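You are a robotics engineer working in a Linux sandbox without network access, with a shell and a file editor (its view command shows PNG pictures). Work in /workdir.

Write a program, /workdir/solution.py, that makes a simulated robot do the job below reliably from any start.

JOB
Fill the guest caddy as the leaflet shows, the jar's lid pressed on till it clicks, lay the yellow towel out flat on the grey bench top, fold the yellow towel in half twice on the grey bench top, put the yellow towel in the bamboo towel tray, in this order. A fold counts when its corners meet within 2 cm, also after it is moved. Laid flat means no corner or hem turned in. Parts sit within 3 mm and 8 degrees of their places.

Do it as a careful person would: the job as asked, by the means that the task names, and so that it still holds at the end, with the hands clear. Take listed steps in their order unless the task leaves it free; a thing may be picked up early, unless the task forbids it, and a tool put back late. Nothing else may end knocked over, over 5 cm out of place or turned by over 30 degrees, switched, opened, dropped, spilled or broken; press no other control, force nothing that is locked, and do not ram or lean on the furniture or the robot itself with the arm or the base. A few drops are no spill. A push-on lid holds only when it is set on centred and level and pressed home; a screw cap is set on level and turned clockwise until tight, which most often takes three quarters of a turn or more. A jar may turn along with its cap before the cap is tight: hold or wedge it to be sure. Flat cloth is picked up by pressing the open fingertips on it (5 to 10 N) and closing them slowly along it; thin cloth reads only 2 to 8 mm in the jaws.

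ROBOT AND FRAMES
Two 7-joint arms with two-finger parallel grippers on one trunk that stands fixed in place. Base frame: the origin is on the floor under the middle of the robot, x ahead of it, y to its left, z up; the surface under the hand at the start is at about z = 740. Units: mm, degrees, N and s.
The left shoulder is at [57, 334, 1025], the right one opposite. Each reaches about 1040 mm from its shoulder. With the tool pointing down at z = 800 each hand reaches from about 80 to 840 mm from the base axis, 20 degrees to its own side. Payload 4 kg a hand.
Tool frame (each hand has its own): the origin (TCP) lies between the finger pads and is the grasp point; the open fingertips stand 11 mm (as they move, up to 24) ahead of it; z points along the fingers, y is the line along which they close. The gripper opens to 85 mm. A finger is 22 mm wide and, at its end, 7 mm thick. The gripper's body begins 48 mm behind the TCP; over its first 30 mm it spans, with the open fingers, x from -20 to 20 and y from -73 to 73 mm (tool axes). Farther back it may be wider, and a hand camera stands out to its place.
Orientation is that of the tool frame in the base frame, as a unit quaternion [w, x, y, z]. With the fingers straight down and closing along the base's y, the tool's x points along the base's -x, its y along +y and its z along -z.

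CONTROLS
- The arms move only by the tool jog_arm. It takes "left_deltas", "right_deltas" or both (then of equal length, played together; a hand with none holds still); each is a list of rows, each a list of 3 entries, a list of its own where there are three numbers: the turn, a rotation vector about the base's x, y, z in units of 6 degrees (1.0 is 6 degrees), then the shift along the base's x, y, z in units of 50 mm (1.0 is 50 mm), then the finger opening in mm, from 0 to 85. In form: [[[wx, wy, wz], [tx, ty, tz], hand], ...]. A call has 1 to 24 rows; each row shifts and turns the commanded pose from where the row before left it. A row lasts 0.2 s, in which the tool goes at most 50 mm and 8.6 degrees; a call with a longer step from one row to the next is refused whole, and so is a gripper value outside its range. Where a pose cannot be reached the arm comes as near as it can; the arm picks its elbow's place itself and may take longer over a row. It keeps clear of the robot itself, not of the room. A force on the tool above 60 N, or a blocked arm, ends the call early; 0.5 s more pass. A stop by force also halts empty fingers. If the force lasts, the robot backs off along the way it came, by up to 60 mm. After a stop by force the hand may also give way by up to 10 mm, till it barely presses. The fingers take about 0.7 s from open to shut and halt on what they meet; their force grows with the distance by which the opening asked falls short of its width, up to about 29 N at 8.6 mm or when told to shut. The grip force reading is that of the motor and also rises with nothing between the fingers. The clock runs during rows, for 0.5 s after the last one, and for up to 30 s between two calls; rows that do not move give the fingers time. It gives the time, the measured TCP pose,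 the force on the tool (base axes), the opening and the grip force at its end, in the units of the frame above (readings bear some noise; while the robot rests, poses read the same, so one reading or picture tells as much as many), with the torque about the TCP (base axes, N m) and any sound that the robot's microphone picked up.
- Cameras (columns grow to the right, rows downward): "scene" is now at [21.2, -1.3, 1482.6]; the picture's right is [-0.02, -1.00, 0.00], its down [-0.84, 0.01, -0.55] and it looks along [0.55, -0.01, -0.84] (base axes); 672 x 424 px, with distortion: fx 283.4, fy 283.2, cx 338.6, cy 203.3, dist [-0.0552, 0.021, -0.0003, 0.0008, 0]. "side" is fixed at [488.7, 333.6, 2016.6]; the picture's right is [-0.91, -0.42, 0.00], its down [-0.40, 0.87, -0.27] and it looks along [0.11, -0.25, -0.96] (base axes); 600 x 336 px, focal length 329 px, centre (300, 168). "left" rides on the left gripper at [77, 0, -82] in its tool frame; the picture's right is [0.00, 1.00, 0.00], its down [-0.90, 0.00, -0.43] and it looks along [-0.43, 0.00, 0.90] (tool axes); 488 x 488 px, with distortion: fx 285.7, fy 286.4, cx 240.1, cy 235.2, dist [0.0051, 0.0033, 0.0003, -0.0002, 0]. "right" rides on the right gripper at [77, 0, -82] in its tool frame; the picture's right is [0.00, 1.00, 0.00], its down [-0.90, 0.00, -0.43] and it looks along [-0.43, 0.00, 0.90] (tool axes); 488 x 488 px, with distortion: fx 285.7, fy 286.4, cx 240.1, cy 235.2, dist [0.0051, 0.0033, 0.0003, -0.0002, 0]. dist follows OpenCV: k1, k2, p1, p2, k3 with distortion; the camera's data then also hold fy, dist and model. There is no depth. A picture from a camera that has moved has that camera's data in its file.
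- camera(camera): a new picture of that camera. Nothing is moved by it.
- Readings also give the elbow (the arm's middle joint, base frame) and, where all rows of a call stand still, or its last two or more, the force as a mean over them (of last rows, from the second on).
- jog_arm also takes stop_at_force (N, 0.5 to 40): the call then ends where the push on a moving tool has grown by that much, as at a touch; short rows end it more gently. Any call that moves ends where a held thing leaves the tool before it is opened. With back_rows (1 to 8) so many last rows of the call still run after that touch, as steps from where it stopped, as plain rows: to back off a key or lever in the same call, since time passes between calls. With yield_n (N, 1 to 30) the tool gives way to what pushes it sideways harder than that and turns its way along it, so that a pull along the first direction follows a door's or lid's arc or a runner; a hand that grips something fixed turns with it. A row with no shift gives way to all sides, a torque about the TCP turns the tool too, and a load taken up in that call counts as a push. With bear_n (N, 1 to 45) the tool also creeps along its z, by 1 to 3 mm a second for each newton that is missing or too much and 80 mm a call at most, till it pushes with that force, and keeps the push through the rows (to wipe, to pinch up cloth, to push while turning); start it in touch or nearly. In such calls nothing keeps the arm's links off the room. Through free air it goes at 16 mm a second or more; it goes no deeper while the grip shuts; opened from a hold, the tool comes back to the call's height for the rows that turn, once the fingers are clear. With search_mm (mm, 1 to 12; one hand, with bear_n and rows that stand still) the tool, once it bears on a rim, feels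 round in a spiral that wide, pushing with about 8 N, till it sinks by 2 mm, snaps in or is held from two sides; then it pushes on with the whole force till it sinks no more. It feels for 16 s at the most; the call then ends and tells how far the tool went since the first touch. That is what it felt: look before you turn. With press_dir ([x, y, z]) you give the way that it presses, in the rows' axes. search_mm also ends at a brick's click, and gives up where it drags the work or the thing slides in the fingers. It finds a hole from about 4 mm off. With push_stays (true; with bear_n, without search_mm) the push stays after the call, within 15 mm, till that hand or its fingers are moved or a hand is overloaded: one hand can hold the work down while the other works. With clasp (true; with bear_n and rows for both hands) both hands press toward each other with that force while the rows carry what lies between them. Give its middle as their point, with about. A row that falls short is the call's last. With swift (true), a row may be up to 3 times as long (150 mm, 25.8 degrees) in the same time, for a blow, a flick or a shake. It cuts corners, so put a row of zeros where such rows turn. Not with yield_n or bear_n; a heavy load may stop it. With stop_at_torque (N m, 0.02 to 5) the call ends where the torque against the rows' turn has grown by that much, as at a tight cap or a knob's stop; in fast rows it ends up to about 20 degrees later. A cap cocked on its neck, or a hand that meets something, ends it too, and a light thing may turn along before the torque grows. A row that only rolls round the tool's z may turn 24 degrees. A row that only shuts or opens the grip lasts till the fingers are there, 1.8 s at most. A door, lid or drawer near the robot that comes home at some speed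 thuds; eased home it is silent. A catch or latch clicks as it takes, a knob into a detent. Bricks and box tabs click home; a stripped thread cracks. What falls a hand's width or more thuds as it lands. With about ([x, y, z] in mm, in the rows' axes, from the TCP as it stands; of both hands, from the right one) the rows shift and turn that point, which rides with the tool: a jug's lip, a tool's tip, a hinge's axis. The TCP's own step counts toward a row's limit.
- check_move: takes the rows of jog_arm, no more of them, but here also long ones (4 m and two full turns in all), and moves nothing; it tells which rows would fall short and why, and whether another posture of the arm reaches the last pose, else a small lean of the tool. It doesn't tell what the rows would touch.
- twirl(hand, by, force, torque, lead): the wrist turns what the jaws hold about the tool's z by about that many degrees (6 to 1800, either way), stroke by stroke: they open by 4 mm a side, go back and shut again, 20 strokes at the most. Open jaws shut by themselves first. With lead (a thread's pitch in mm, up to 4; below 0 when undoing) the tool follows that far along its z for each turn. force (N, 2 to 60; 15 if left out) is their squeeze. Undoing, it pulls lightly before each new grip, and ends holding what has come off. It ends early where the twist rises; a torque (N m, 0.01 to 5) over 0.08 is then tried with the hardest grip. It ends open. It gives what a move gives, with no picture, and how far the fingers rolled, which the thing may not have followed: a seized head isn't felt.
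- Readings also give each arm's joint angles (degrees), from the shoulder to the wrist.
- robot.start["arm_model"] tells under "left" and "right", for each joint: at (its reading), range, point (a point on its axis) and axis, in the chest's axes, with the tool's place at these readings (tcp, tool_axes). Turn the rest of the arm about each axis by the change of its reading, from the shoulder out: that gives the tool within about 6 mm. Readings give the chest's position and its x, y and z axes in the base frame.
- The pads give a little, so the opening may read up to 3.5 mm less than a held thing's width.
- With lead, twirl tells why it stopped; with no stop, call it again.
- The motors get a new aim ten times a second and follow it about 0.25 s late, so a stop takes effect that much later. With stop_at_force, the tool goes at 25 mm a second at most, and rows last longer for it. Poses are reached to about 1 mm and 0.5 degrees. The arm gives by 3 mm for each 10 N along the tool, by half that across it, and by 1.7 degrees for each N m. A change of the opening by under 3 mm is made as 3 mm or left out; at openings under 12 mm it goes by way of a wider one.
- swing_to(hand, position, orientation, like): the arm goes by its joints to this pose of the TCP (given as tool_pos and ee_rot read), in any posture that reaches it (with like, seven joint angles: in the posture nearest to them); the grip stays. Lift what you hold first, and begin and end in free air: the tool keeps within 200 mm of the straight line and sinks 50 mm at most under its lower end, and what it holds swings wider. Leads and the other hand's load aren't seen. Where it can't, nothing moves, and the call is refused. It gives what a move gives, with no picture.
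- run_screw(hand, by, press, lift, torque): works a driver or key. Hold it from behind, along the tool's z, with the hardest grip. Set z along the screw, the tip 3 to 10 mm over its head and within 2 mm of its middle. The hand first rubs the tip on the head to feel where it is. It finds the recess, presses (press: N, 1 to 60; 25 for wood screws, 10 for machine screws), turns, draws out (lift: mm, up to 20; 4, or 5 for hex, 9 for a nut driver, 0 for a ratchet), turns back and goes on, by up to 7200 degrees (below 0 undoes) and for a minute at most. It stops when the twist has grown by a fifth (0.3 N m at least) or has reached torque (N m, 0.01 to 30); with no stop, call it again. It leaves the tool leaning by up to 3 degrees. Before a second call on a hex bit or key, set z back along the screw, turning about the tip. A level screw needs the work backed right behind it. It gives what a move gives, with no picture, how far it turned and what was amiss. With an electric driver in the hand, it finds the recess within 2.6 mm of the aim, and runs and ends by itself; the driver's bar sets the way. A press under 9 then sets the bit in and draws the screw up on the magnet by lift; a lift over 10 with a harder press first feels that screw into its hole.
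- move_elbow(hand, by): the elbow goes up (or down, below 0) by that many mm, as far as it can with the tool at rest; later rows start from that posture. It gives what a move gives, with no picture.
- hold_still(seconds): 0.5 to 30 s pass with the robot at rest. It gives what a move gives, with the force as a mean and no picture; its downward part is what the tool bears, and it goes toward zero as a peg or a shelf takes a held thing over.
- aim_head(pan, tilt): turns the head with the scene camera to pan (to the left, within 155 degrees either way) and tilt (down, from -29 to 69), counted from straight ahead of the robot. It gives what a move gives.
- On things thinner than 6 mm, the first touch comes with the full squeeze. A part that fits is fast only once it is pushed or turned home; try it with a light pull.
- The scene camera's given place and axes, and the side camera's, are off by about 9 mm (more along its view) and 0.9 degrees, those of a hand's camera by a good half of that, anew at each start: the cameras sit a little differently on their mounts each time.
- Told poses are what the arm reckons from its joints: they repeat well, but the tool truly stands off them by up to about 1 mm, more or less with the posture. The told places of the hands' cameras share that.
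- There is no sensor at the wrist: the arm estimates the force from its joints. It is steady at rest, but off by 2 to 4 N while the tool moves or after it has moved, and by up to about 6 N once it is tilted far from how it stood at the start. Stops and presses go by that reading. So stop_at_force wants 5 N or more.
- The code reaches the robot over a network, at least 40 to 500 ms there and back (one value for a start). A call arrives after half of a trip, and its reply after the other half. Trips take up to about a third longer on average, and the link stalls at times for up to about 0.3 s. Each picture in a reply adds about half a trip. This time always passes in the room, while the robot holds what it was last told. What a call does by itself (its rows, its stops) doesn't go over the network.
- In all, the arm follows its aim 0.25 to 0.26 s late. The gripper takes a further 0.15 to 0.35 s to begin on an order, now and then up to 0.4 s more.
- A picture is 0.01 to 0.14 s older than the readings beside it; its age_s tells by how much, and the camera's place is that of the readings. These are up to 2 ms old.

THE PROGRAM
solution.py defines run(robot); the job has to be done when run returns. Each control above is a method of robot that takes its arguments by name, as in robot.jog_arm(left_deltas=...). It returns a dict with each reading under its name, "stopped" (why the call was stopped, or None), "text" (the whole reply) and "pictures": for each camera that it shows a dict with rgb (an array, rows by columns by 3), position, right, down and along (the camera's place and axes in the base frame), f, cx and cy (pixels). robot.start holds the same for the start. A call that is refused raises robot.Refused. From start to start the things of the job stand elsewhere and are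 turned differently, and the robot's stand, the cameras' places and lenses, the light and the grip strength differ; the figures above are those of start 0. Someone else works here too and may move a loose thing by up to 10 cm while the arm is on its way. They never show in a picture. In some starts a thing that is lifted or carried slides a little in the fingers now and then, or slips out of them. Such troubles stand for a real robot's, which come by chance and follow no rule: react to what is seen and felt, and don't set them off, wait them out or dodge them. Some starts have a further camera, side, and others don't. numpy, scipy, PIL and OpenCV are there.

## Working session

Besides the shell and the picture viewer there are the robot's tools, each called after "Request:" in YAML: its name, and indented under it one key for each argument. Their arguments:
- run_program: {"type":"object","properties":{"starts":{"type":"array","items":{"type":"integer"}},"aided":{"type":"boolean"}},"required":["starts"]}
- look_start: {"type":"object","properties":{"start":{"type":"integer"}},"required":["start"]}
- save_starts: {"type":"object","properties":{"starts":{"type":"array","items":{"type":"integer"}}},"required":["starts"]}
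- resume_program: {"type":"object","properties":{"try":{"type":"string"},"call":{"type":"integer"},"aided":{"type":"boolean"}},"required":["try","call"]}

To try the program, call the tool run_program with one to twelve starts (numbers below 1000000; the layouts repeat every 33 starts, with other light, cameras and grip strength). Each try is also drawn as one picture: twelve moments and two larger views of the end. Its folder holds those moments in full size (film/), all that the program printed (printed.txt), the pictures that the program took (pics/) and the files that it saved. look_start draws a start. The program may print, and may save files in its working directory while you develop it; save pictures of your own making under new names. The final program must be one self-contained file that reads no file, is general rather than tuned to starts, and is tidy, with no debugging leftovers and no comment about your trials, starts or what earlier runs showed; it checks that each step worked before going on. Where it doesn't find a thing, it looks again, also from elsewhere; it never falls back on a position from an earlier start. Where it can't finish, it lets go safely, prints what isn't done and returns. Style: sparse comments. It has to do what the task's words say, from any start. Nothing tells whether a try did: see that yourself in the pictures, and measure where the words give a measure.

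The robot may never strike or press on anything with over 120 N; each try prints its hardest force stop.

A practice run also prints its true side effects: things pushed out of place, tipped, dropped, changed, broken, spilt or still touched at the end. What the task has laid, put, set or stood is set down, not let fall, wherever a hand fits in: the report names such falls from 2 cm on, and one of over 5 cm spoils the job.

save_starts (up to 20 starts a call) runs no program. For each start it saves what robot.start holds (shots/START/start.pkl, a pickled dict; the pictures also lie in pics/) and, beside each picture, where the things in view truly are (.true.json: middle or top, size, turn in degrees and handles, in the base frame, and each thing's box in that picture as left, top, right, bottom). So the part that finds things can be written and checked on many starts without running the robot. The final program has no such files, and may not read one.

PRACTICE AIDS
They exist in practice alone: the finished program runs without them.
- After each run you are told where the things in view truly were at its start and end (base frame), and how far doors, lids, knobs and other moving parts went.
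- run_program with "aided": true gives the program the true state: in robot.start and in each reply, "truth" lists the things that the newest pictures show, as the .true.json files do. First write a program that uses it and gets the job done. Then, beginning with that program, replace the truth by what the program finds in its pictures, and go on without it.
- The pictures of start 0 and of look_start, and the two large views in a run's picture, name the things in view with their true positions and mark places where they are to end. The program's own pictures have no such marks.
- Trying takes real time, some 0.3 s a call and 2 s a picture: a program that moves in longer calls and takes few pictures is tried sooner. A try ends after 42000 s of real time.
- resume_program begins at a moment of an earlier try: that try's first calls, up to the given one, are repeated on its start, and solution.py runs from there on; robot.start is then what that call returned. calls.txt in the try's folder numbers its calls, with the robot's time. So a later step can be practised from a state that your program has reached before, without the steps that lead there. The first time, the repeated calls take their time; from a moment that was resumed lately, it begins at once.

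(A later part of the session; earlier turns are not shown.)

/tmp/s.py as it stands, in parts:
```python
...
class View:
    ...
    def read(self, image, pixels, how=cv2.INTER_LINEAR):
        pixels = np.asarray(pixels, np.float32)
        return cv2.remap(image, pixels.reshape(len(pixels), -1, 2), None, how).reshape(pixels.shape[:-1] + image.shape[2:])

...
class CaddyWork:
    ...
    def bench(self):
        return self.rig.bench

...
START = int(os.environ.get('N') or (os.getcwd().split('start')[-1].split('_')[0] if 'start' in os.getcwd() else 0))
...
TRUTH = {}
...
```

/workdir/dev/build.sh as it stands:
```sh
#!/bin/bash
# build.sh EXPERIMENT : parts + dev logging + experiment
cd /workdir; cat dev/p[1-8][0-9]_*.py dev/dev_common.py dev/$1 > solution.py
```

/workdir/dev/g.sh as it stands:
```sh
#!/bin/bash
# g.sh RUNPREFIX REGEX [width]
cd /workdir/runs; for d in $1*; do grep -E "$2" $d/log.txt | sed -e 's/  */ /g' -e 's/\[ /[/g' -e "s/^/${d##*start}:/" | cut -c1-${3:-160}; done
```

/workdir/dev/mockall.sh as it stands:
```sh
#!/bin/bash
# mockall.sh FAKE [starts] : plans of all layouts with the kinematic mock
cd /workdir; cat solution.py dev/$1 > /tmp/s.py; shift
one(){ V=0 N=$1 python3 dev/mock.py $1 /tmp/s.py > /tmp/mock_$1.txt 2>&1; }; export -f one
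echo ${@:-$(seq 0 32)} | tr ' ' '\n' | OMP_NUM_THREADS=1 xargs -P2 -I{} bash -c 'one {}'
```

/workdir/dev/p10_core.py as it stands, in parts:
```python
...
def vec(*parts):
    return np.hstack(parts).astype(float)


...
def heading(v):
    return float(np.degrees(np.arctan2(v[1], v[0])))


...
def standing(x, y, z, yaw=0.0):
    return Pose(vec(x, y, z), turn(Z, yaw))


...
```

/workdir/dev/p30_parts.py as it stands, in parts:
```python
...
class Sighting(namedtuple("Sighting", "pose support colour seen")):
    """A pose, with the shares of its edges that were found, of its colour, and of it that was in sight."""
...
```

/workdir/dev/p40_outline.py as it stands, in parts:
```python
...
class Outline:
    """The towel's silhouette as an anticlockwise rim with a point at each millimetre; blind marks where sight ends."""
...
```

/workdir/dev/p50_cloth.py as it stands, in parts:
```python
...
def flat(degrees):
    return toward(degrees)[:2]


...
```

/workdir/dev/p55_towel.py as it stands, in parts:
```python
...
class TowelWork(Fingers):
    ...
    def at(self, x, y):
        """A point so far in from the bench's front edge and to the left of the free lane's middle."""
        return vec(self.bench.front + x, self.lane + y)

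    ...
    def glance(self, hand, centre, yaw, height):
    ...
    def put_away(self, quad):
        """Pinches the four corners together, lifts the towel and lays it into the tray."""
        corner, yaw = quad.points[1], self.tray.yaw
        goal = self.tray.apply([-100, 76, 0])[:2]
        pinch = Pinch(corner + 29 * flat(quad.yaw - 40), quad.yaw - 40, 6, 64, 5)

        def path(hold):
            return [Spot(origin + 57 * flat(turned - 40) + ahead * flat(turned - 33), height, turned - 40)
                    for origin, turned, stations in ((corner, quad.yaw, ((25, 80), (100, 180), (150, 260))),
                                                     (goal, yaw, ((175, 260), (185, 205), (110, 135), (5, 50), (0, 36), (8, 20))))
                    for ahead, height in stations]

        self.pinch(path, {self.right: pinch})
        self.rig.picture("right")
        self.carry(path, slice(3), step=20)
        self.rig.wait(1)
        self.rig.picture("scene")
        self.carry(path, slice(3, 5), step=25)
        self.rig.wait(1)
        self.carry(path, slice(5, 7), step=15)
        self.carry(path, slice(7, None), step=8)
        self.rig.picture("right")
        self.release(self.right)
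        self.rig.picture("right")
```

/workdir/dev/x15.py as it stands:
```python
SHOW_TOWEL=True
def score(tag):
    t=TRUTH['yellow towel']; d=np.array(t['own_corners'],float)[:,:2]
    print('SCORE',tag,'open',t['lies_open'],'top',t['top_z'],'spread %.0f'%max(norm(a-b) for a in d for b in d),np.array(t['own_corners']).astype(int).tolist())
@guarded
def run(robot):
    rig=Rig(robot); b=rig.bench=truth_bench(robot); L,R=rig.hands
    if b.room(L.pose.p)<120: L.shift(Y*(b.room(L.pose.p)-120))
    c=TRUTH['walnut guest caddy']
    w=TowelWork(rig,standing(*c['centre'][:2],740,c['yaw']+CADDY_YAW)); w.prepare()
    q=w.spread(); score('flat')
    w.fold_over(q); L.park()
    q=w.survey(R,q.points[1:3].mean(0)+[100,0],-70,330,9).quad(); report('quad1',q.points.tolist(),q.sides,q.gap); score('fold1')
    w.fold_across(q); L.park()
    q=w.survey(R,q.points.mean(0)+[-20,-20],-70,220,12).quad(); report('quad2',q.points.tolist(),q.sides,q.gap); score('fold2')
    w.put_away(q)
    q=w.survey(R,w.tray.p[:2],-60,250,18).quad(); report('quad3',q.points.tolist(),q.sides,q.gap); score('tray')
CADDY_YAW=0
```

```bash
cd /workdir; sed -i 's/quad.yaw - 40, 6, 64, 5)/quad.yaw - 40, 6, 70, 5)/; s/origin + 57 \* flat/origin + 60 * flat/' dev/p55_towel.py; cat > dev/fake15.py <<'E'
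SHOW_TOWEL=False
import types
_n=[0]
def _poly(pts):
    pts=np.array(pts,float); rim=np.vstack([np.linspace(a,b,200)[:-1] for a,b in zip(pts,np.roll(pts,-1,0))]); return Outline(rim,np.zeros(len(rim)))
def search(shape,views,*a): return Sighting(standing(*views[0].hand.rig.bench.at(420,-440)),1,1,1)
def fit(shape,pose,*a,**k): return Sighting(pose,1,1,1)
def _survey(w,hand,centre,yaw,height,thickness=3,whole=True):
    w.glance(hand,centre,yaw,height); i=_n[0]; _n[0]+=1; at=w.at
    rect=lambda x0,x1,y0,y1:_poly([at(x1,y1),at(x0,y1),at(x0,y0),at(x1,y0)])
    if i==0:
        c=vec(TRUTH['yellow towel']['own_corners'][2][:2]); return _poly([c,c+100*flat(15),c+[220,120],c+[150,200],c+[60,190],c+100*flat(105)])
    if i==1:
        A=w.holds[w.right].place; h=heading(centre-A); t=A+455*flat(h); return _poly([A,t+110*flat(h-135),t,t+110*flat(h+135)])
    if i==2: return _poly([at(70,235),at(70,-255),at(305,235-176)])
    if i==3: return rect(85,465,-147,147)
    if i==4: return rect(35,415,-147,147) 
    if i==5 and START%2: return _poly([at(452,110),at(415,147),at(60,147),at(60,-147),at(452,-147)])
    if i==5: _n[0]+=1
    if i in(5,6): return rect(75,467,-147,147)
    if i==7: return rect(80,285,-147,147)
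    return rect(80,290,-110,50)
TowelWork.survey=_survey
E
dev/build.sh x15.py; time dev/mockall.sh fake15.py 11 16 17 30 ; for i in 11 16 17 30; do echo == $i; grep -E "LIMIT|ARMS|plan|Error|Trouble|line|^[0-9]" /tmp/mock_$i.txt | grep -v "outline\|lay_" | cut -c1-200; done
```

```text
== 11
  > plan 1.7 [('right', -90, 0, -45, array([ 516.1, -173.4]))]
  > plan 1.2 [('left', -90, 0, -45, array([341.5, -26.7]))]
  > plan 0.9 [('right', -90, 0, 45, array([487.6, -97.3]))]
  > plan 3.0 [('right', 90, 0, 0, array([ 316.9, -263.2])), ('left', 90, 0, 0, array([316.9, -13. ]))]
  > plan 1.5 [('right', 90, 0, 0, array([ 603.1, -263.2])), ('left', 90, 0, 0, array([603.1, -13. ]))]
  > plan 3.1 [('right', -90, 0, -45, array([ 301. , -274.1])), ('left', 90, -16, 45, array([301. ,  -2.1]))]
  > plan 1.0 [('right', 90, 0, 45, array([ 646. , -274.1])), ('left', -90, 0, -45, array([646. ,  -2.1]))]
  > plan 1.3 [('right', -90, 0, 0, array([ 458. , -121.8])), ('left', 90, 0, 0, array([ 307. , -121.8]))]
   !!!!! ARMS 18
  > plan 1.6 [('right', -90, 16, 0, array([ 312.2, -106.8]))]
23.254709482192993
== 16
  > plan 0.4 [('right', -90, 0, -45, array([ 598.1, -305.4]))]
  > plan 0.8 [('left', -90, 0, -45, array([ 391.5, -126.7]))]
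   !!!!! LIMIT left 1.480981290546552
  > plan 1.1 [('right', -90, 0, 45, array([ 537.6, -218.6]))]
  > plan 3.9 [('right', -90, 0, 0, array([ 366.9, -384.4])), ('left', 90, -16, 0, array([ 366.9, -134.3]))]
  > plan 1.0 [('right', -90, 0, 0, array([ 653.1, -384.4])), ('left', 90, 0, 0, array([ 653.1, -134.3]))]
  > plan 3.3 [('right', 90, 0, 45, array([ 696. , -395.4])), ('left', -90, 0, -45, array([ 696. , -123.4]))]
  > plan 5.4 [('right', 90, -16, 0, array([ 508., -243.])), ('left', 90, 0, 0, array([ 357., -243.]))]
  > plan 0.1 [('right', -90, 0, 0, array([ 362.2, -228. ]))]
16.722166299819946
== 17
  > plan 1.0 [('right', 90, 0, -45, array([ 552.1, -333.4]))]
  > plan 2.9 [('left', -90, 0, -45, array([ 341.5, -126.7]))]
  > plan 2.0 [('right', -90, 0, 45, array([ 487.6, -222.5]))]
  > plan 3.2 [('right', -90, 0, 0, array([ 316.9, -388.3])), ('left', 90, -16, 0, array([ 316.9, -138.2]))]
  > plan 1.5 [('right', -90, 0, 0, array([ 603.1, -388.3])), ('left', 90, 0, 0, array([ 603.1, -138.2]))]
   !!!!! ARMS 25
  > plan 2.9 [('right', -90, 0, -45, array([ 301. , -399.2])), ('left', 90, -16, 45, array([ 301. , -127.2]))]
  > plan 2.1 [('right', 90, 0, 45, array([ 646. , -399.2])), ('left', -90, 0, -45, array([ 646. , -127.2]))]
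  > plan 5.2 [('right', -90, 16, 0, array([ 458. , -246.9])), ('left', 90, 0, 0, array([ 307. , -246.9]))]
  > plan 1.6 [('right', -90, 16, 0, array([ 312.2, -231.9]))]
23.777592420578003
== 30
  > plan 1.7 [('right', -90, 0, -45, array([ 548.1, -112.4]))]
  > plan 4.2 [('left', -90, 0, -45, array([534.3,  15.2]))]
  > plan 2.4 [('right', -90, 0, 45, array([487.6, -23.2]))]
  > plan 1.6 [('right', -90, 0, 0, array([ 316.9, -189. ])), ('left', -90, 0, 0, array([316.9,  61.1]))]
  > plan 1.5 [('right', 90, 0, 0, array([ 603.1, -189. ])), ('left', 90, 0, 0, array([603.1,  61.1]))]
  > plan 1.9 [('right', -90, -16, 45, array([ 646. , -199.9])), ('left', -90, 0, -45, array([646. ,  72.1]))]
  > plan 1.7 [('right', 90, -16, 0, array([458. , -47.6])), ('left', 90, 0, 0, array([307. , -47.6]))]
  > plan 2.3 [('right', -90, 0, 0, array([312.2, -32.6]))]
22.870713710784912
real	0m47.979s
user	1m28.267s
sys	0m0.417s
```

Request:
run_program:
  starts: [2,12,13,14,16,17,20,24,25,30,31,32]
  aided: true

```text
start 2: the program ran to its end; ended at 277 s after 109 calls; force stops 0; side effects: none; picture: runs/032_start2/film.png
truly, at the start (base frame, mm): walnut guest caddy middle [603.0, 138.0, 753.0], turned -1.0 degrees; green shampoo bottle middle [726.0, 401.0, 786.0], turned -94.0 degrees; yellow conditioner bottle middle [732.0, 491.0, 786.0], turned -94.0 degrees; blue shower gel bottle middle [723.0, 357.0, 786.0], turned -94.0 degrees; pink body milk bottle middle [729.0, 446.0, 786.0], turned -94.0 degrees; cotton pad jar middle [661.0, 476.0, 769.0], turned -94.0 degrees; white tumbler middle [655.0, 381.0, 785.0], turned -94.0 degrees; guest soap dish middle [528.0, 473.0, 754.0], turned -94.0 degrees; lavender soap bar middle [594.0, 475.0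, 758.0], turned -94.0 degrees; wooden jar lid middle [585.0, 386.0, 754.0], turned -94.0 degrees; yellow towel middle [726.0, -122.0, 761.0], its own corners [[673.0, -24.0, 748.0], [654.0, -162.0, 756.0], [656.0, -275.0, 746.0], [750.0, -48.0, 758.0]], 26% lying open; grey bench top top [600.0, -10.0, 740.0], turned -90.0 degrees; bamboo towel tray top [630.0, -450.0, 746.0], turned -90.0 degrees; cream toiletries tray middle [623.0, 428.0, 746.0], turned -94.0 degrees
truly, at the end (base frame, mm): walnut guest caddy middle [603.0, 138.0, 753.0], turned -1.0 degrees; green shampoo bottle middle [726.0, 401.0, 786.0], turned -94.0 degrees; yellow conditioner bottle middle [732.0, 491.0, 786.0], turned -94.0 degrees; blue shower gel bottle middle [723.0, 357.0, 786.0], turned -94.0 degrees; pink body milk bottle middle [729.0, 446.0, 786.0], turned -94.0 degrees; cotton pad jar middle [661.0, 476.0, 769.0], turned -94.0 degrees; white tumbler middle [655.0, 381.0, 785.0], turned -94.0 degrees; guest soap dish middle [528.0, 473.0, 754.0], turned -94.0 degrees; lavender soap bar middle [594.0, 475.0, 758.0], turned -94.0 degrees; wooden jar lid middle [585.0, 386.0, 754.0], turned -94.0 degrees; yellow towel middle [643.0, -481.0, 763.0], its own corners [[545.0, -429.0, 761.0], [546.0, -497.0, 749.0], [546.0, -402.0, 749.0], [538.0, -418.0, 755.0]], 28% lying open; grey bench top top [600.0, -10.0, 740.0], turned -90.0 degrees; bamboo towel tray top [630.0, -450.0, 746.0], turned -90.0 degrees; bamboo towel tray middle [630.0, -450.0, 754.0], turned -90.0 degrees; cream toiletries tray middle [623.0, 428.0, 746.0], turned -94.0 degrees
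^^^^
  File "solution.py", line 334, in travel
    raise Trouble(f"the {self.name} hand has no safe way to {goal.p.round()}")
<run_path>.Trouble: the right hand has no safe way to [ 628. -533.  990.]

start 12: the program ran to its end; ended at 180 s after 58 calls; force stops 0; side effects: guest towel is still touched; picture: runs/032_start12/film.png
truly, at the start (base frame, mm): walnut guest caddy middle [607.0, 97.0, 753.0], turned -125.0 degrees; green shampoo bottle middle [727.0, 360.0, 786.0], turned -88.0 degrees; yellow conditioner bottle middle [724.0, 450.0, 786.0], turned -88.0 degrees; blue shower gel bottle middle [729.0, 315.0, 786.0], turned -88.0 degrees; pink body milk bottle middle [725.0, 405.0, 786.0], turned -88.0 degrees; cotton pad jar middle [654.0, 427.0, 769.0], turned -88.0 degrees; white tumbler middle [658.0, 332.0, 785.0], turned -88.0 degrees; guest soap dish middle [522.0, 410.0, 754.0], turned -88.0 degrees; lavender soap bar middle [588.0, 420.0, 758.0], turned -88.0 degrees; wooden jar lid middle [588.0, 330.0, 754.0], turned -88.0 degrees; yellow towel middle [692.0, -171.0, 763.0], its own corners [[646.0, -72.0, 744.0], [621.0, -200.0, 746.0], [619.0, -315.0, 746.0], [708.0, -84.0, 789.0]], 25% lying open; grey bench top top [600.0, -60.0, 740.0], turned -90.0 degrees; bamboo towel tray top [630.0, -500.0, 746.0], turned -90.0 degrees; cream toiletries tray middle [621.0, 376.0, 746.0], turned -88.0 degrees; bamboo towel tray middle [630.0, -500.0, 754.0], turned -90.0 degrees; guest caddy leaflet middle [888.0, 132.0, 873.0], turned -93.0 degrees
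truly, at the end (base frame, mm): walnut guest caddy middle [607.0, 97.0, 753.0], turned -125.0 degrees; green shampoo bottle middle [727.0, 360.0, 786.0], turned -88.0 degrees; yellow conditioner bottle middle [724.0, 450.0, 786.0], turned -88.0 degrees; blue shower gel bottle middle [729.0, 315.0, 786.0], turned -88.0 degrees; pink body milk bottle middle [725.0, 405.0, 786.0], turned -88.0 degrees; cotton pad jar middle [654.0, 427.0, 769.0], turned -88.0 degrees; white tumbler middle [658.0, 332.0, 785.0], turned -88.0 degrees; guest soap dish middle [522.0, 410.0, 754.0], turned -88.0 degrees; lavender soap bar middle [588.0, 420.0, 758.0], turned -88.0 degrees; wooden jar lid middle [588.0, 330.0, 754.0], turned -88.0 degrees; yellow towel middle [333.0, -385.0, 754.0], its own corners [[285.0, -208.0, 743.0], [333.0, -341.0, 744.0], [268.0, -477.0, 756.0], [324.0, -402.0, 743.0]], 34% lying open; grey bench top top [600.0, -60.0, 740.0], turned -90.0 degrees; bamboo towel tray top [630.0, -500.0, 746.0], turned -90.0 degrees; bamboo towel tray middle [630.0, -500.0, 754.0], turned -90.0 degrees
*['%s a%d s%d/%d' % (c.p.round(), c.angle, norm(c.sides[0]), norm(c.sides[1])) for c in o.corners])
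                                   ^^^^^^
AttributeError: 'NoneType' object has no attribute 'area'

start 13: the program ran to its end; ended at 493 s after 169 calls; force stops 0; side effects: none; picture: runs/032_start13/film.png
truly, at the start (base frame, mm): walnut guest caddy middle [547.0, 138.0, 753.0], turned 172.0 degrees; green shampoo bottle middle [728.0, 413.0, 786.0], turned -88.0 degrees; yellow conditioner bottle middle [725.0, 503.0, 786.0], turned -88.0 degrees; blue shower gel bottle middle [729.0, 368.0, 786.0], turned -88.0 degrees; pink body milk bottle middle [727.0, 458.0, 786.0], turned -88.0 degrees; cotton pad jar middle [660.0, 462.0, 769.0], turned -112.0 degrees; white tumbler middle [659.0, 386.0, 785.0], turned -88.0 degrees; guest soap dish middle [523.0, 465.0, 754.0], turned -88.0 degrees; lavender soap bar middle [589.0, 474.0, 758.0], turned -88.0 degrees; wooden jar lid middle [589.0, 384.0, 754.0], turned -88.0 degrees; yellow towel middle [621.0, -93.0, 762.0], its own corners [[585.0, 12.0, 744.0], [546.0, -131.0, 757.0], [527.0, -234.0, 744.0], [652.0, -19.0, 766.0]], 26% lying open; grey bench top top [600.0, -10.0, 740.0], turned -90.0 degrees; bamboo towel tray top [630.0, -450.0, 746.0], turned -90.0 degrees; bamboo towel tray middle [630.0, -450.0, 754.0], turned -90.0 degrees; cream toiletries tray middle [622.0, 430.0, 746.0], turned -88.0 degrees
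truly, at the end (base frame, mm): walnut guest caddy middle [547.0, 138.0, 753.0], turned 172.0 degrees; green shampoo bottle middle [728.0, 413.0, 786.0], turned -88.0 degrees; yellow conditioner bottle middle [725.0, 503.0, 786.0], turned -88.0 degrees; blue shower gel bottle middle [729.0, 368.0, 786.0], turned -88.0 degrees; pink body milk bottle middle [727.0, 458.0, 786.0], turned -88.0 degrees; cotton pad jar middle [660.0, 462.0, 769.0], turned -112.0 degrees; white tumbler middle [659.0, 386.0, 785.0], turned -88.0 degrees; guest soap dish middle [523.0, 465.0, 754.0], turned -88.0 degrees; lavender soap bar middle [589.0, 474.0, 758.0], turned -88.0 degrees; wooden jar lid middle [589.0, 384.0, 754.0], turned -88.0 degrees; yellow towel middle [632.0, -455.0, 759.0], its own corners [[532.0, -395.0, 754.0], [538.0, -361.0, 749.0], [554.0, -526.0, 749.0], [525.0, -405.0, 762.0]], 29% lying open; grey bench top top [600.0, -10.0, 740.0], turned -90.0 degrees; bamboo towel tray top [630.0, -450.0, 746.0], turned -90.0 degrees; bamboo towel tray middle [630.0, -450.0, 754.0], turned -90.0 degrees; cream toiletries tray middle [622.0, 430.0, 746.0], turned -88.0 degrees

start 14: the program ran to its end; ended at 593 s after 226 calls; force stops 0; side effects: none; picture: runs/032_start14/film.png
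truly, at the start (base frame, mm): walnut guest caddy middle [599.0, 170.0, 753.0], turned -137.0 degrees; green shampoo bottle middle [736.0, 419.0, 786.0], turned -89.0 degrees; yellow conditioner bottle middle [735.0, 509.0, 786.0], turned -89.0 degrees; blue shower gel bottle middle [736.0, 374.0, 786.0], turned -89.0 degrees; pink body milk bottle middle [735.0, 464.0, 786.0], turned -89.0 degrees; cotton pad jar middle [665.0, 488.0, 769.0], turned -89.0 degrees; white tumbler middle [666.0, 393.0, 785.0], turned -89.0 degrees; guest soap dish middle [532.0, 475.0, 754.0], turned -89.0 degrees; lavender soap bar middle [598.0, 483.0, 758.0], turned -89.0 degrees; wooden jar lid middle [596.0, 393.0, 754.0], turned -89.0 degrees; yellow towel middle [697.0, -124.0, 762.0], its own corners [[684.0, -14.0, 743.0], [605.0, -139.0, 777.0], [582.0, -240.0, 747.0], [763.0, -65.0, 760.0]], 25% lying open; grey bench top top [600.0, -10.0, 740.0], turned -90.0 degrees; bamboo towel tray top [630.0, -450.0, 746.0], turned -90.0 degrees; cream toiletries tray middle [631.0, 438.0, 746.0], turned -89.0 degrees
truly, at the end (base frame, mm): walnut guest caddy middle [599.0, 170.0, 753.0], turned -137.0 degrees; green shampoo bottle middle [736.0, 419.0, 786.0], turned -89.0 degrees; yellow conditioner bottle middle [735.0, 509.0, 786.0], turned -89.0 degrees; blue shower gel bottle middle [736.0, 374.0, 786.0], turned -89.0 degrees; pink body milk bottle middle [735.0, 464.0, 786.0], turned -89.0 degrees; cotton pad jar middle [665.0, 488.0, 769.0], turned -89.0 degrees; white tumbler middle [666.0, 393.0, 785.0], turned -89.0 degrees; guest soap dish middle [532.0, 475.0, 754.0], turned -89.0 degrees; lavender soap bar middle [598.0, 483.0, 758.0], turned -89.0 degrees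; wooden jar lid middle [596.0, 393.0, 754.0], turned -89.0 degrees; yellow towel middle [633.0, -470.0, 763.0], its own corners [[554.0, -367.0, 749.0], [529.0, -399.0, 749.0], [531.0, -410.0, 757.0], [553.0, -527.0, 754.0]], 29% lying open; grey bench top top [600.0, -10.0, 740.0], turned -90.0 degrees; bamboo towel tray top [630.0, -450.0, 746.0], turned -90.0 degrees; bamboo towel tray middle [630.0, -450.0, 754.0], turned -90.0 degrees; cream toiletries tray middle [631.0, 438.0, 746.0], turned -89.0 degrees
^^^^
  File "solution.py", line 334, in travel
    raise Trouble(f"the {self.name} hand has no safe way to {goal.p.round()}")
<run_path>.Trouble: the right hand has no safe way to [ 607. -519.  990.]

start 16: the program ran to its end; ended at 768 s after 305 calls; force stops 0; side effects: none; picture: runs/032_start16/film.png
truly, at the start (base frame, mm): walnut guest caddy middle [661.0, 36.0, 753.0], turned -7.0 degrees; green shampoo bottle middle [775.0, 300.0, 786.0], turned -90.0 degrees; yellow conditioner bottle middle [775.0, 390.0, 786.0], turned -90.0 degrees; blue shower gel bottle middle [775.0, 255.0, 786.0], turned -90.0 degrees; pink body milk bottle middle [775.0, 345.0, 786.0], turned -90.0 degrees; cotton pad jar middle [705.0, 370.0, 769.0], turned -90.0 degrees; white tumbler middle [705.0, 275.0, 785.0], turned -90.0 degrees; guest soap dish middle [572.0, 358.0, 754.0], turned -90.0 degrees; lavender soap bar middle [638.0, 365.0, 758.0], turned -90.0 degrees; wooden jar lid middle [635.0, 275.0, 754.0], turned -90.0 degrees; yellow towel middle [690.0, -209.0, 761.0], its own corners [[676.0, -97.0, 746.0], [591.0, -193.0, 759.0], [571.0, -324.0, 746.0], [766.0, -149.0, 763.0]], 26% lying open; grey bench top top [650.0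, -110.0, 740.0], turned -90.0 degrees; bamboo towel tray top [680.0, -550.0, 746.0], turned -90.0 degrees; cream toiletries tray middle [670.0, 320.0, 746.0], turned -90.0 degrees
truly, at the end (base frame, mm): walnut guest caddy middle [661.0, 36.0, 753.0], turned -7.0 degrees; green shampoo bottle middle [775.0, 300.0, 786.0], turned -90.0 degrees; yellow conditioner bottle middle [775.0, 390.0, 786.0], turned -90.0 degrees; blue shower gel bottle middle [775.0, 255.0, 786.0], turned -90.0 degrees; pink body milk bottle middle [775.0, 345.0, 786.0], turned -90.0 degrees; cotton pad jar middle [705.0, 370.0, 769.0], turned -90.0 degrees; white tumbler middle [705.0, 275.0, 785.0], turned -90.0 degrees; guest soap dish middle [572.0, 358.0, 754.0], turned -90.0 degrees; lavender soap bar middle [638.0, 365.0, 758.0], turned -90.0 degrees; wooden jar lid middle [635.0, 275.0, 754.0], turned -90.0 degrees; yellow towel middle [385.0, -264.0, 747.0], its own corners [[322.0, -41.0, 743.0], [531.0, -208.0, 743.0], [346.0, -499.0, 746.0], [509.0, -321.0, 743.0]], 56% lying open; grey bench top top [650.0, -110.0, 740.0], turned -90.0 degrees; bamboo towel tray top [680.0, -550.0, 746.0], turned -90.0 degrees
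line 1794, in run
    q=w.spread(); score('flat')
  File "solution.py", line 1634, in spread
    raise Trouble("the towel could not be laid flat")
<run_path>.Trouble: the towel could not be laid flat

start 17: the program ran to its end; ended at 412 s after 159 calls; force stops 0; side effects: none; picture: runs/032_start17/film.png
truly, at the start (base frame, mm): walnut guest caddy middle [551.0, 49.0, 753.0], turned 47.0 degrees; green shampoo bottle middle [725.0, 300.0, 786.0], turned -90.0 degrees; yellow conditioner bottle middle [725.0, 390.0, 786.0], turned -90.0 degrees; blue shower gel bottle middle [725.0, 255.0, 786.0], turned -90.0 degrees; pink body milk bottle middle [725.0, 345.0, 786.0], turned -90.0 degrees; cotton pad jar middle [653.0, 348.0, 769.0], turned 110.0 degrees; white tumbler middle [655.0, 275.0, 785.0], turned -90.0 degrees; guest soap dish middle [522.0, 358.0, 754.0], turned -90.0 degrees; lavender soap bar middle [588.0, 365.0, 758.0], turned -90.0 degrees; wooden jar lid middle [585.0, 275.0, 754.0], turned -90.0 degrees; yellow towel middle [618.0, -215.0, 763.0], its own corners [[589.0, -106.0, 745.0], [543.0, -225.0, 748.0], [525.0, -352.0, 748.0], [639.0, -129.0, 785.0]], 25% lying open; grey bench top top [600.0, -110.0, 740.0], turned -90.0 degrees; bamboo towel tray top [630.0, -550.0, 746.0], turned -90.0 degrees; cream toiletries tray middle [620.0, 320.0, 746.0], turned -90.0 degrees
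truly, at the end (base frame, mm): walnut guest caddy middle [551.0, 49.0, 753.0], turned 47.0 degrees; green shampoo bottle middle [725.0, 300.0, 786.0], turned -90.0 degrees; yellow conditioner bottle middle [725.0, 390.0, 786.0], turned -90.0 degrees; blue shower gel bottle middle [725.0, 255.0, 786.0], turned -90.0 degrees; pink body milk bottle middle [725.0, 345.0, 786.0], turned -90.0 degrees; cotton pad jar middle [653.0, 348.0, 769.0], turned 110.0 degrees; white tumbler middle [655.0, 275.0, 785.0], turned -90.0 degrees; guest soap dish middle [522.0, 358.0, 754.0], turned -90.0 degrees; lavender soap bar middle [588.0, 365.0, 758.0], turned -90.0 degrees; wooden jar lid middle [585.0, 275.0, 754.0], turned -90.0 degrees; yellow towel middle [646.0, -569.0, 765.0], its own corners [[577.0, -509.0, 775.0], [637.0, -586.0, 748.0], [553.0, -495.0, 749.0], [534.0, -530.0, 749.0]], 26% lying open; grey bench top top [600.0, -110.0, 740.0], turned -90.0 degrees; bamboo towel tray top [630.0, -550.0, 746.0], turned -90.0 degrees; bamboo towel tray middle [630.0, -550.0, 754.0], turned -90.0 degrees; cream toiletries tray middle [620.0, 320.0, 746.0], turned -90.0 degrees
^^^^
  File "solution.py", line 334, in travel
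    raise Trouble(f"the {self.name} hand has no safe way to {goal.p.round()}")
<run_path>.Trouble: the right hand has no safe way to [ 633. -627.  990.]

start 20: the program ran to its end; ended at 455 s after 184 calls; force stops 0; side effects: none; picture: runs/032_start20/film.png
truly, at the start (base frame, mm): walnut guest caddy middle [500.0, 118.0, 753.0], turned -116.0 degrees; green shampoo bottle middle [727.0, 403.0, 786.0], turned -94.0 degrees; yellow conditioner bottle middle [733.0, 493.0, 786.0], turned -94.0 degrees; blue shower gel bottle middle [725.0, 358.0, 786.0], turned -94.0 degrees; pink body milk bottle middle [730.0, 448.0, 786.0], turned -94.0 degrees; cotton pad jar middle [662.0, 477.0, 769.0], turned -94.0 degrees; white tumbler middle [656.0, 382.0, 785.0], turned -94.0 degrees; guest soap dish middle [529.0, 474.0, 754.0], turned -94.0 degrees; lavender soap bar middle [595.0, 476.0, 758.0], turned -94.0 degrees; wooden jar lid middle [529.0, 388.0, 754.0], turned 81.0 degrees; yellow towel middle [605.0, -115.0, 762.0], its own corners [[543.0, -19.0, 747.0], [556.0, -172.0, 753.0], [553.0, -277.0, 751.0], [633.0, -36.0, 773.0]], 25% lying open; grey bench top top [600.0, -10.0, 740.0], turned -90.0 degrees; bamboo towel tray top [630.0, -450.0, 746.0], turned -90.0 degrees; cream toiletries tray middle [624.0, 430.0, 746.0], turned -94.0 degrees
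truly, at the end (base frame, mm): walnut guest caddy middle [500.0, 118.0, 753.0], turned -116.0 degrees; green shampoo bottle middle [727.0, 403.0, 786.0], turned -94.0 degrees; yellow conditioner bottle middle [733.0, 493.0, 786.0], turned -94.0 degrees; blue shower gel bottle middle [725.0, 358.0, 786.0], turned -94.0 degrees; pink body milk bottle middle [730.0, 448.0, 786.0], turned -94.0 degrees; cotton pad jar middle [662.0, 477.0, 769.0], turned -94.0 degrees; white tumbler middle [656.0, 382.0, 785.0], turned -94.0 degrees; guest soap dish middle [529.0, 474.0, 754.0], turned -94.0 degrees; lavender soap bar middle [595.0, 476.0, 758.0], turned -94.0 degrees; wooden jar lid middle [529.0, 388.0, 754.0], turned 81.0 degrees; yellow towel middle [663.0, -466.0, 767.0], its own corners [[540.0, -407.0, 749.0], [719.0, -531.0, 775.0], [627.0, -546.0, 749.0], [547.0, -397.0, 749.0]], 28% lying open; grey bench top top [600.0, -10.0, 740.0], turned -90.0 degrees; bamboo towel tray top [630.0, -450.0, 746.0], turned -90.0 degrees; bamboo towel tray middle [630.0, -450.0, 754.0], turned -90.0 degrees; cream toiletries tray middle [624.0, 430.0, 746.0], turned -94.0 degrees
^^^^
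  File "solution.py", line 334, in travel
    raise Trouble(f"the {self.name} hand has no safe way to {goal.p.round()}")
<run_path>.Trouble: the right hand has no safe way to [ 658. -527.  990.]

start 24: the program ran to its end; ended at 364 s after 144 calls; force stops 0; side effects: none; picture: runs/032_start24/film.png
truly, at the start (base frame, mm): walnut guest caddy middle [612.0, 196.0, 753.0], turned 156.0 degrees; green shampoo bottle middle [722.0, 460.0, 786.0], turned -94.0 degrees; yellow conditioner bottle middle [729.0, 549.0, 786.0], turned -94.0 degrees; blue shower gel bottle middle [719.0, 415.0, 786.0], turned -94.0 degrees; pink body milk bottle middle [725.0, 504.0, 786.0], turned -94.0 degrees; cotton pad jar middle [657.0, 534.0, 769.0], turned -94.0 degrees; white tumbler middle [651.0, 439.0, 785.0], turned -94.0 degrees; guest soap dish middle [524.0, 531.0, 754.0], turned -94.0 degrees; lavender soap bar middle [590.0, 534.0, 758.0], turned -94.0 degrees; wooden jar lid middle [581.0, 444.0, 754.0], turned -94.0 degrees; yellow towel middle [595.0, -55.0, 762.0], its own corners [[536.0, 37.0, 745.0], [525.0, -99.0, 756.0], [544.0, -215.0, 744.0], [601.0, 28.0, 771.0]], 26% lying open; grey bench top top [600.0, 40.0, 740.0], turned -90.0 degrees; bamboo towel tray top [630.0, -400.0, 746.0], turned -90.0 degrees; cream toiletries tray middle [619.0, 487.0, 746.0], turned -94.0 degrees
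truly, at the end (base frame, mm): walnut guest caddy middle [612.0, 196.0, 753.0], turned 156.0 degrees; green shampoo bottle middle [722.0, 460.0, 786.0], turned -94.0 degrees; yellow conditioner bottle middle [729.0, 549.0, 786.0], turned -94.0 degrees; blue shower gel bottle middle [719.0, 415.0, 786.0], turned -94.0 degrees; pink body milk bottle middle [725.0, 504.0, 786.0], turned -94.0 degrees; cotton pad jar middle [657.0, 534.0, 769.0], turned -94.0 degrees; white tumbler middle [651.0, 439.0, 785.0], turned -94.0 degrees; guest soap dish middle [524.0, 531.0, 754.0], turned -94.0 degrees; lavender soap bar middle [590.0, 534.0, 758.0], turned -94.0 degrees; wooden jar lid middle [581.0, 444.0, 754.0], turned -94.0 degrees; yellow towel middle [640.0, -409.0, 761.0], its own corners [[554.0, -338.0, 756.0], [566.0, -305.0, 749.0], [634.0, -469.0, 749.0], [532.0, -345.0, 749.0]], 30% lying open; grey bench top top [600.0, 40.0, 740.0], turned -90.0 degrees; bamboo towel tray top [630.0, -400.0, 746.0], turned -90.0 degrees; bamboo towel tray middle [630.0, -400.0, 754.0], turned -90.0 degrees; cream toiletries tray middle [619.0, 487.0, 746.0], turned -94.0 degrees
^^^^
  File "solution.py", line 334, in travel
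    raise Trouble(f"the {self.name} hand has no safe way to {goal.p.round()}")
<run_path>.Trouble: the right hand has no safe way to [ 590. -472.  990.]

start 25: the program ran to its end; ended at 882 s after 303 calls; force stops 0; side effects: none; picture: runs/032_start25/film.png
truly, at the start (base frame, mm): walnut guest caddy middle [599.0, 209.0, 753.0], turned -174.0 degrees; green shampoo bottle middle [731.0, 456.0, 786.0], turned -96.0 degrees; yellow conditioner bottle middle [740.0, 545.0, 786.0], turned -96.0 degrees; blue shower gel bottle middle [727.0, 411.0, 786.0], turned -96.0 degrees; pink body milk bottle middle [736.0, 501.0, 786.0], turned -96.0 degrees; cotton pad jar middle [668.0, 532.0, 769.0], turned -96.0 degrees; white tumbler middle [659.0, 438.0, 785.0], turned -96.0 degrees; guest soap dish middle [535.0, 533.0, 754.0], turned -96.0 degrees; lavender soap bar middle [601.0, 534.0, 758.0], turned -96.0 degrees; wooden jar lid middle [590.0, 444.0, 754.0], turned -96.0 degrees; yellow towel middle [625.0, -55.0, 762.0], its own corners [[639.0, 47.0, 743.0], [532.0, -24.0, 768.0], [486.0, -137.0, 744.0], [702.0, -7.0, 753.0]], 26% lying open; grey bench top top [600.0, 40.0, 740.0], turned -90.0 degrees; bamboo towel tray top [630.0, -400.0, 746.0], turned -90.0 degrees; cream toiletries tray middle [629.0, 486.0, 746.0], turned -96.0 degrees
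truly, at the end (base frame, mm): walnut guest caddy middle [599.0, 209.0, 753.0], turned -174.0 degrees; green shampoo bottle middle [731.0, 456.0, 786.0], turned -96.0 degrees; yellow conditioner bottle middle [740.0, 545.0, 786.0], turned -96.0 degrees; blue shower gel bottle middle [727.0, 411.0, 786.0], turned -96.0 degrees; pink body milk bottle middle [736.0, 501.0, 786.0], turned -96.0 degrees; cotton pad jar middle [668.0, 532.0, 769.0], turned -96.0 degrees; white tumbler middle [659.0, 438.0, 785.0], turned -96.0 degrees; guest soap dish middle [535.0, 533.0, 754.0], turned -96.0 degrees; lavender soap bar middle [601.0, 534.0, 758.0], turned -96.0 degrees; wooden jar lid middle [590.0, 444.0, 754.0], turned -96.0 degrees; yellow towel middle [334.0, -217.0, 754.0], its own corners [[337.0, -69.0, 743.0], [371.0, -117.0, 743.0], [379.0, -410.0, 743.0], [348.0, -311.0, 743.0]], 37% lying open; grey bench top top [600.0, 40.0, 740.0], turned -90.0 degrees; bamboo towel tray top [630.0, -401.0, 746.0], turned -90.0 degrees; bamboo towel tray middle [630.0, -401.0, 754.0], turned -90.0 degrees
line 1794, in run
    q=w.spread(); score('flat')
  File "solution.py", line 1634, in spread
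    raise Trouble("the towel could not be laid flat")
<run_path>.Trouble: the towel could not be laid flat

start 30: the program ran to its end; ended at 613 s after 226 calls; force stops 1, the hardest at 61 N; side effects: none; picture: runs/032_start30/film.png
truly, at the start (base frame, mm): walnut guest caddy middle [524.0, 247.0, 753.0], turned -49.0 degrees; green shampoo bottle middle [725.0, 500.0, 786.0], turned -90.0 degrees; yellow conditioner bottle middle [725.0, 590.0, 786.0], turned -90.0 degrees; blue shower gel bottle middle [725.0, 455.0, 786.0], turned -90.0 degrees; pink body milk bottle middle [725.0, 545.0, 786.0], turned -90.0 degrees; cotton pad jar middle [658.0, 582.0, 769.0], turned -144.0 degrees; white tumbler middle [655.0, 475.0, 785.0], turned -90.0 degrees; guest soap dish middle [522.0, 558.0, 754.0], turned -90.0 degrees; lavender soap bar middle [588.0, 565.0, 758.0], turned -90.0 degrees; wooden jar lid middle [585.0, 475.0, 754.0], turned -90.0 degrees; yellow towel middle [623.0, -9.0, 761.0], its own corners [[597.0, 97.0, 745.0], [530.0, -27.0, 782.0], [521.0, -131.0, 745.0], [658.0, 84.0, 759.0]], 26% lying open; grey bench top top [600.0, 90.0, 740.0], turned -90.0 degrees; bamboo towel tray top [630.0, -350.0, 746.0], turned -90.0 degrees; bathroom door middle [-200.0, 778.0, 999.0], turned to 0.0 degrees (shut 0.0, open 100.0)
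truly, at the end (base frame, mm): walnut guest caddy middle [524.0, 247.0, 753.0], turned -49.0 degrees; green shampoo bottle middle [725.0, 500.0, 786.0], turned -90.0 degrees; yellow conditioner bottle middle [725.0, 590.0, 786.0], turned -90.0 degrees; blue shower gel bottle middle [725.0, 455.0, 786.0], turned -90.0 degrees; pink body milk bottle middle [725.0, 545.0, 786.0], turned -90.0 degrees; cotton pad jar middle [658.0, 582.0, 769.0], turned -144.0 degrees; white tumbler middle [655.0, 475.0, 785.0], turned -90.0 degrees; guest soap dish middle [522.0, 558.0, 754.0], turned -90.0 degrees; lavender soap bar middle [588.0, 565.0, 758.0], turned -90.0 degrees; wooden jar lid middle [585.0, 475.0, 754.0], turned -90.0 degrees; yellow towel middle [469.0, -58.0, 743.0], its own corners [[663.0, -207.0, 749.0], [665.0, 89.0, 750.0], [303.0, 90.0, 743.0], [271.0, -203.0, 743.0]], 99% lying open; grey bench top top [600.0, 90.0, 740.0], turned -90.0 degrees; bamboo towel tray top [646.0, -359.0, 746.0], turned -92.0 degrees; bamboo towel tray middle [646.0, -359.0, 754.0], turned -92.0 degrees
truly, parts that move: bathroom door turns from 0 (shut) to 100 (open) degrees: 0 at the start, 0 to 0 on the way, 0 at the end
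line 1794, in run
    q=w.spread(); score('flat')
  File "solution.py", line 1634, in spread
    raise Trouble("the towel could not be laid flat")
<run_path>.Trouble: the towel could not be laid flat

start 31: the program ran to its end; ended at 315 s after 116 calls; force stops 0; side effects: none; picture: runs/032_start31/film.png
truly, at the start (base frame, mm): walnut guest caddy middle [523.0, 94.0, 753.0], turned 28.0 degrees; green shampoo bottle middle [730.0, 366.0, 786.0], turned -88.0 degrees; yellow conditioner bottle middle [728.0, 456.0, 786.0], turned -88.0 degrees; blue shower gel bottle middle [732.0, 321.0, 786.0], turned -88.0 degrees; pink body milk bottle middle [729.0, 411.0, 786.0], turned -88.0 degrees; cotton pad jar middle [658.0, 434.0, 769.0], turned -88.0 degrees; white tumbler middle [661.0, 339.0, 785.0], turned -88.0 degrees; guest soap dish middle [526.0, 418.0, 754.0], turned -88.0 degrees; lavender soap bar middle [592.0, 427.0, 758.0], turned -88.0 degrees; wooden jar lid middle [591.0, 337.0, 754.0], turned -88.0 degrees; yellow towel middle [689.0, -174.0, 762.0], its own corners [[642.0, -73.0, 750.0], [616.0, -198.0, 746.0], [614.0, -325.0, 744.0], [716.0, -89.0, 775.0]], 26% lying open; grey bench top top [600.0, -60.0, 740.0], turned -90.0 degrees; bamboo towel tray top [630.0, -500.0, 746.0], turned -90.0 degrees; cream toiletries tray middle [625.0, 383.0, 746.0], turned -88.0 degrees
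truly, at the end (base frame, mm): walnut guest caddy middle [523.0, 94.0, 753.0], turned 28.0 degrees; green shampoo bottle middle [730.0, 366.0, 786.0], turned -88.0 degrees; yellow conditioner bottle middle [728.0, 456.0, 786.0], turned -88.0 degrees; blue shower gel bottle middle [732.0, 321.0, 786.0], turned -88.0 degrees; pink body milk bottle middle [729.0, 411.0, 786.0], turned -88.0 degrees; cotton pad jar middle [658.0, 434.0, 769.0], turned -88.0 degrees; white tumbler middle [661.0, 339.0, 785.0], turned -88.0 degrees; guest soap dish middle [526.0, 418.0, 754.0], turned -88.0 degrees; lavender soap bar middle [592.0, 427.0, 758.0], turned -88.0 degrees; wooden jar lid middle [591.0, 337.0, 754.0], turned -88.0 degrees; yellow towel middle [650.0, -530.0, 770.0], its own corners [[597.0, -470.0, 762.0], [635.0, -596.0, 749.0], [537.0, -484.0, 749.0], [551.0, -499.0, 756.0]], 21% lying open; grey bench top top [600.0, -60.0, 740.0], turned -90.0 degrees; bamboo towel tray top [630.0, -500.0, 746.0], turned -90.0 degrees; bamboo towel tray middle [630.0, -500.0, 754.0], turned -90.0 degrees; cream toiletries tray middle [625.0, 383.0, 746.0], turned -88.0 degrees
^^^^
  File "solution.py", line 334, in travel
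    raise Trouble(f"the {self.name} hand has no safe way to {goal.p.round()}")
<run_path>.Trouble: the right hand has no safe way to [ 653. -584.  990.]

start 32: the program ran to its end; ended at 173 s after 59 calls; force stops 0; side effects: none; picture: runs/032_start32/film.png
truly, at the start (base frame, mm): walnut guest caddy middle [568.0, 220.0, 753.0], turned 15.0 degrees; green shampoo bottle middle [722.0, 507.0, 786.0], turned -92.0 degrees; yellow conditioner bottle middle [725.0, 597.0, 786.0], turned -92.0 degrees; blue shower gel bottle middle [721.0, 462.0, 786.0], turned -92.0 degrees; pink body milk bottle middle [724.0, 552.0, 786.0], turned -92.0 degrees; cotton pad jar middle [654.0, 579.0, 769.0], turned -92.0 degrees; white tumbler middle [652.0, 484.0, 785.0], turned -92.0 degrees; guest soap dish middle [521.0, 571.0, 754.0], turned -92.0 degrees; lavender soap bar middle [587.0, 576.0, 758.0], turned -92.0 degrees; wooden jar lid middle [582.0, 486.0, 754.0], turned -92.0 degrees; yellow towel middle [644.0, 2.0, 763.0], its own corners [[642.0, 108.0, 743.0], [565.0, 6.0, 752.0], [513.0, -101.0, 745.0], [714.0, 50.0, 767.0]], 25% lying open; grey bench top top [600.0, 90.0, 740.0], turned -90.0 degrees; bamboo towel tray top [630.0, -350.0, 746.0], turned -90.0 degrees; cream toiletries tray middle [618.0, 530.0, 746.0], turned -92.0 degrees
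truly, at the end (base frame, mm): walnut guest caddy middle [568.0, 220.0, 753.0], turned 15.0 degrees; green shampoo bottle middle [722.0, 507.0, 786.0], turned -92.0 degrees; yellow conditioner bottle middle [725.0, 597.0, 786.0], turned -92.0 degrees; blue shower gel bottle middle [721.0, 462.0, 786.0], turned -92.0 degrees; pink body milk bottle middle [724.0, 552.0, 786.0], turned -92.0 degrees; cotton pad jar middle [654.0, 579.0, 769.0], turned -92.0 degrees; white tumbler middle [652.0, 484.0, 785.0], turned -92.0 degrees; guest soap dish middle [521.0, 571.0, 754.0], turned -92.0 degrees; lavender soap bar middle [587.0, 576.0, 758.0], turned -92.0 degrees; wooden jar lid middle [582.0, 486.0, 754.0], turned -92.0 degrees; yellow towel middle [448.0, -74.0, 747.0], its own corners [[555.0, 69.0, 743.0], [550.0, -217.0, 754.0], [255.0, -211.0, 744.0], [339.0, 52.0, 743.0]], 75% lying open; grey bench top top [600.0, 90.0, 740.0], turned -90.0 degrees; bamboo towel tray top [630.0, -350.0, 746.0], turned -90.0 degrees; bamboo towel tray middle [630.0, -350.0, 754.0], turned -90.0 degrees; guest caddy leaflet middle [892.0, 293.0, 873.0], turned -88.0 degrees
^^^^^^^^^^^^^^^^
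  File "solution.py", line 453, in move
    raise Trouble(f"the {hand.name} hand fell short of {path[-1].p.round()}")
<run_path>.Trouble: the left hand fell short of [539.  59. 919.]
```

```bash
cd /workdir; dev/g.sh 032 "SCORE" 150; echo; dev/g.sh 032 "calibration" 170 | sed 's/> calibration towel tray//'
```

```text
13:SCORE flat open 1.0 top 746.0 spread 498 [[244, -12, 743], [250, -311, 745], [648, -303, 743], [642, -7, 743]]
13:SCORE fold1 open 0.51 top 758.0 spread 299 [[256, -12, 743], [261, -311, 744], [251, -303, 748], [252, -14, 748]]
13:SCORE fold2 open 0.27 top 779.0 spread 21 [[260, -110, 758], [266, -108, 743], [253, -124, 743], [257, -112, 763]]
13:SCORE tray open 0.29 top 786.0 spread 166 [[532, -395, 754], [538, -361, 749], [554, -526, 749], [525, -405, 762]]
14:SCORE flat open 1.0 top 748.0 spread 494 [[285, -298, 743], [285, 0, 743], [681, -3, 745], [680, -290, 746]]
14:SCORE fold1 open 0.51 top 756.0 spread 301 [[295, -299, 743], [295, 0, 743], [300, 2, 749], [294, -288, 749]]
14:SCORE fold2 open 0.28 top 773.0 spread 20 [[310, -97, 743], [297, -97, 753], [301, -101, 762], [300, -114, 745]]
17:SCORE flat open 1.0 top 749.0 spread 496 [[650, -98, 743], [664, -396, 743], [268, -415, 749], [253, -120, 743]]
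17:SCORE fold1 open 0.47 top 764.0 spread 300 [[301, -112, 758], [329, -406, 758], [267, -410, 750], [265, -118, 743]]
17:SCORE fold2 open 0.23 top 791.0 spread 96 [[304, -206, 764], [349, -267, 743], [286, -194, 743], [269, -219, 743]]
2:SCORE flat open 1.0 top 753.0 spread 493 [[677, -15, 743], [673, -300, 745], [283, -312, 743], [286, -14, 743]]
2:SCORE fold1 open 0.51 top 762.0 spread 298 [[291, -32, 749], [308, -304, 757], [290, -311, 743], [296, -13, 743]]
2:SCORE fold2 open 0.29 top 783.0 spread 43 [[303, -124, 755], [335, -110, 743], [308, -81, 743], [300, -109, 748]]
20:SCORE flat open 1.0 top 747.0 spread 500 [[648, -18, 743], [662, -313, 743], [263, -328, 743], [250, -30, 743]]
20:SCORE fold1 open 0.51 top 759.0 spread 297 [[247, -35, 748], [256, -318, 758], [270, -330, 743], [255, -33, 743]]
20:SCORE fold2 open 0.3 top 790.0 spread 71 [[235, -136, 744], [281, -166, 743], [303, -116, 743], [249, -133, 743]]
24:SCORE flat open 1.0 top 750.0 spread 494 [[257, 30, 743], [263, -268, 746], [659, -256, 743], [653, 35, 744]]
24:SCORE fold1 open 0.52 top 757.0 spread 301 [[269, 31, 743], [271, -268, 744], [242, -254, 744], [246, 32, 743]]
24:SCORE fold2 open 0.3 top 774.0 spread 51 [[275, -62, 754], [287, -29, 743], [252, -66, 743], [252, -59, 749]]
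31:SCORE flat open 1.0 top 746.0 spread 497 [[643, -60, 743], [653, -356, 743], [255, -368, 744], [246, -71, 743]]
31:SCORE fold1 open 0.49 top 765.0 spread 304 [[307, -67, 756], [311, -362, 765], [265, -368, 744], [256, -72, 743]]
31:SCORE fold2 open 0.27 top 792.0 spread 80 [[330, -181, 773], [265, -183, 743], [264, -136, 743], [262, -170, 753]]

12:  [633.2 -498.6 754.1] yaw -0.1 q 0.78 0.57 0.88 err [3.2 1.4 0.1] tilt 0 | [-2.8 -1.9 4.9 -1.1 0.2 0.4]
13:  [628.2 -450.4 754. ] yaw -0.2 q 0.82 0.54 0.90 err [-1.8 -0.4 0. ] tilt 0 | [-4.6 -3.3 2.3 0.1 0.2 -0. ]
14:  [632.7 -448.4 754.1] yaw -0.4 q 0.76 0.48 0.89 err [2.7 1.6 0.1] tilt 0 | [-2.9 -2. 0.3 -1.1 0.3 0.3]
16:  [681.8 -548.8 753.9] yaw 0.4 q 0.79 0.54 0.90 err [1.8 1.2 -0.1] tilt 0 | [-2.6 -8.3 -1.5 -0.8 0.2 0.2]
17:  [625.7 -558.4 754.1] yaw -0.9 q 0.54 0.61 0.91 err [-4.3 -8.4 0.1] tilt 0 | [5.4 -11.8 -5. -1.5 -1. 0.6]
2:  [630.7 -451.5 754.1] yaw 0.8 q 0.72 0.60 0.88 err [0.7 -1.5 0.1] tilt 0 | [-9.9 -6.5 5.2 -0.6 1.5 -0.4]
20:  [626.7 -448.8 754. ] yaw -0.7 q 0.81 0.67 0.90 err [-3.3 1.2 -0. ] tilt 0 | [5.7 -1.9 0.4 -0.3 -1.7 0.4]
24:  [623.5 -403.4 754. ] yaw -1.4 q 0.73 0.57 0.90 err [-6.5 -3.4 -0. ] tilt 0 | [5.5 0.7 -5.4 -1. -1.9 1.2]
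25:  [639.1 -404.1 754.1] yaw 0.5 q 0.69 0.77 0.89 err [9.1 -4.1 0.1] tilt 0 | [-2.9 -3.7 0.6 -0.5 0.1 0.2]
30:  [647.9 -358.5 754.1] yaw -0.4 q 0.66 0.82 0.89 err [17.9 -8.5 0.1] tilt 0 | [-5. -7.4 -2.4 -1.4 0.8 0.1]
31:  [630.9 -496.8 753.9] yaw -0.6 q 0.66 0.55 0.89 err [0.9 3.2 -0.1] tilt 0 | [-1.1 1.1 -0.6 -0.1 -1.6 0.7]
32:  [627.3 -348.8 754. ] yaw -1.9 q 0.80 0.63 0.90 err [-2.7 1.2 -0. ] tilt 0 | [3.3 -1. -1.6 -0.3 -1.6 0.5]
```

```bash
cd /workdir; python3 - <<'E'
import cv2,numpy as np,glob,re
def sheet(run,starts,out,n=10,sz=150):
    rows=[]
    for s in starts:
        log=open(f'runs/{run}_start{s}/log.txt').read().split('\n')
        nums=[int(re.match(r'#(\d+)',log[i-1]).group(1)) for i,l in enumerate(log) if l.startswith('   outline')]
        ims=[]
        for k in nums[:n]:
            f=glob.glob(f'runs/{run}_start{s}/pics/{k:03d}_*.png')[0]
            im=cv2.imread(f)[0:400,30:460]; im=cv2.resize(im,(sz,sz*40//43),interpolation=cv2.INTER_AREA); cv2.putText(im,f'{s} #{k}',(3,12),0,.4,(0,0,255)); ims.append(im)
        while len(ims)<n: ims.append(ims[0]*0)
        rows.append(np.hstack(ims))
    cv2.imwrite(out,np.vstack(rows))
sheet('032',[2,12,13,14,16,17,20,24,25,30,31,32],'v/a.png',12,140)
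E
```

```text
Traceback (most recent call last):
  File "<stdin>", line 14, in <module>
  File "<stdin>", line 9, in sheet
IndexError: list index out of range
```

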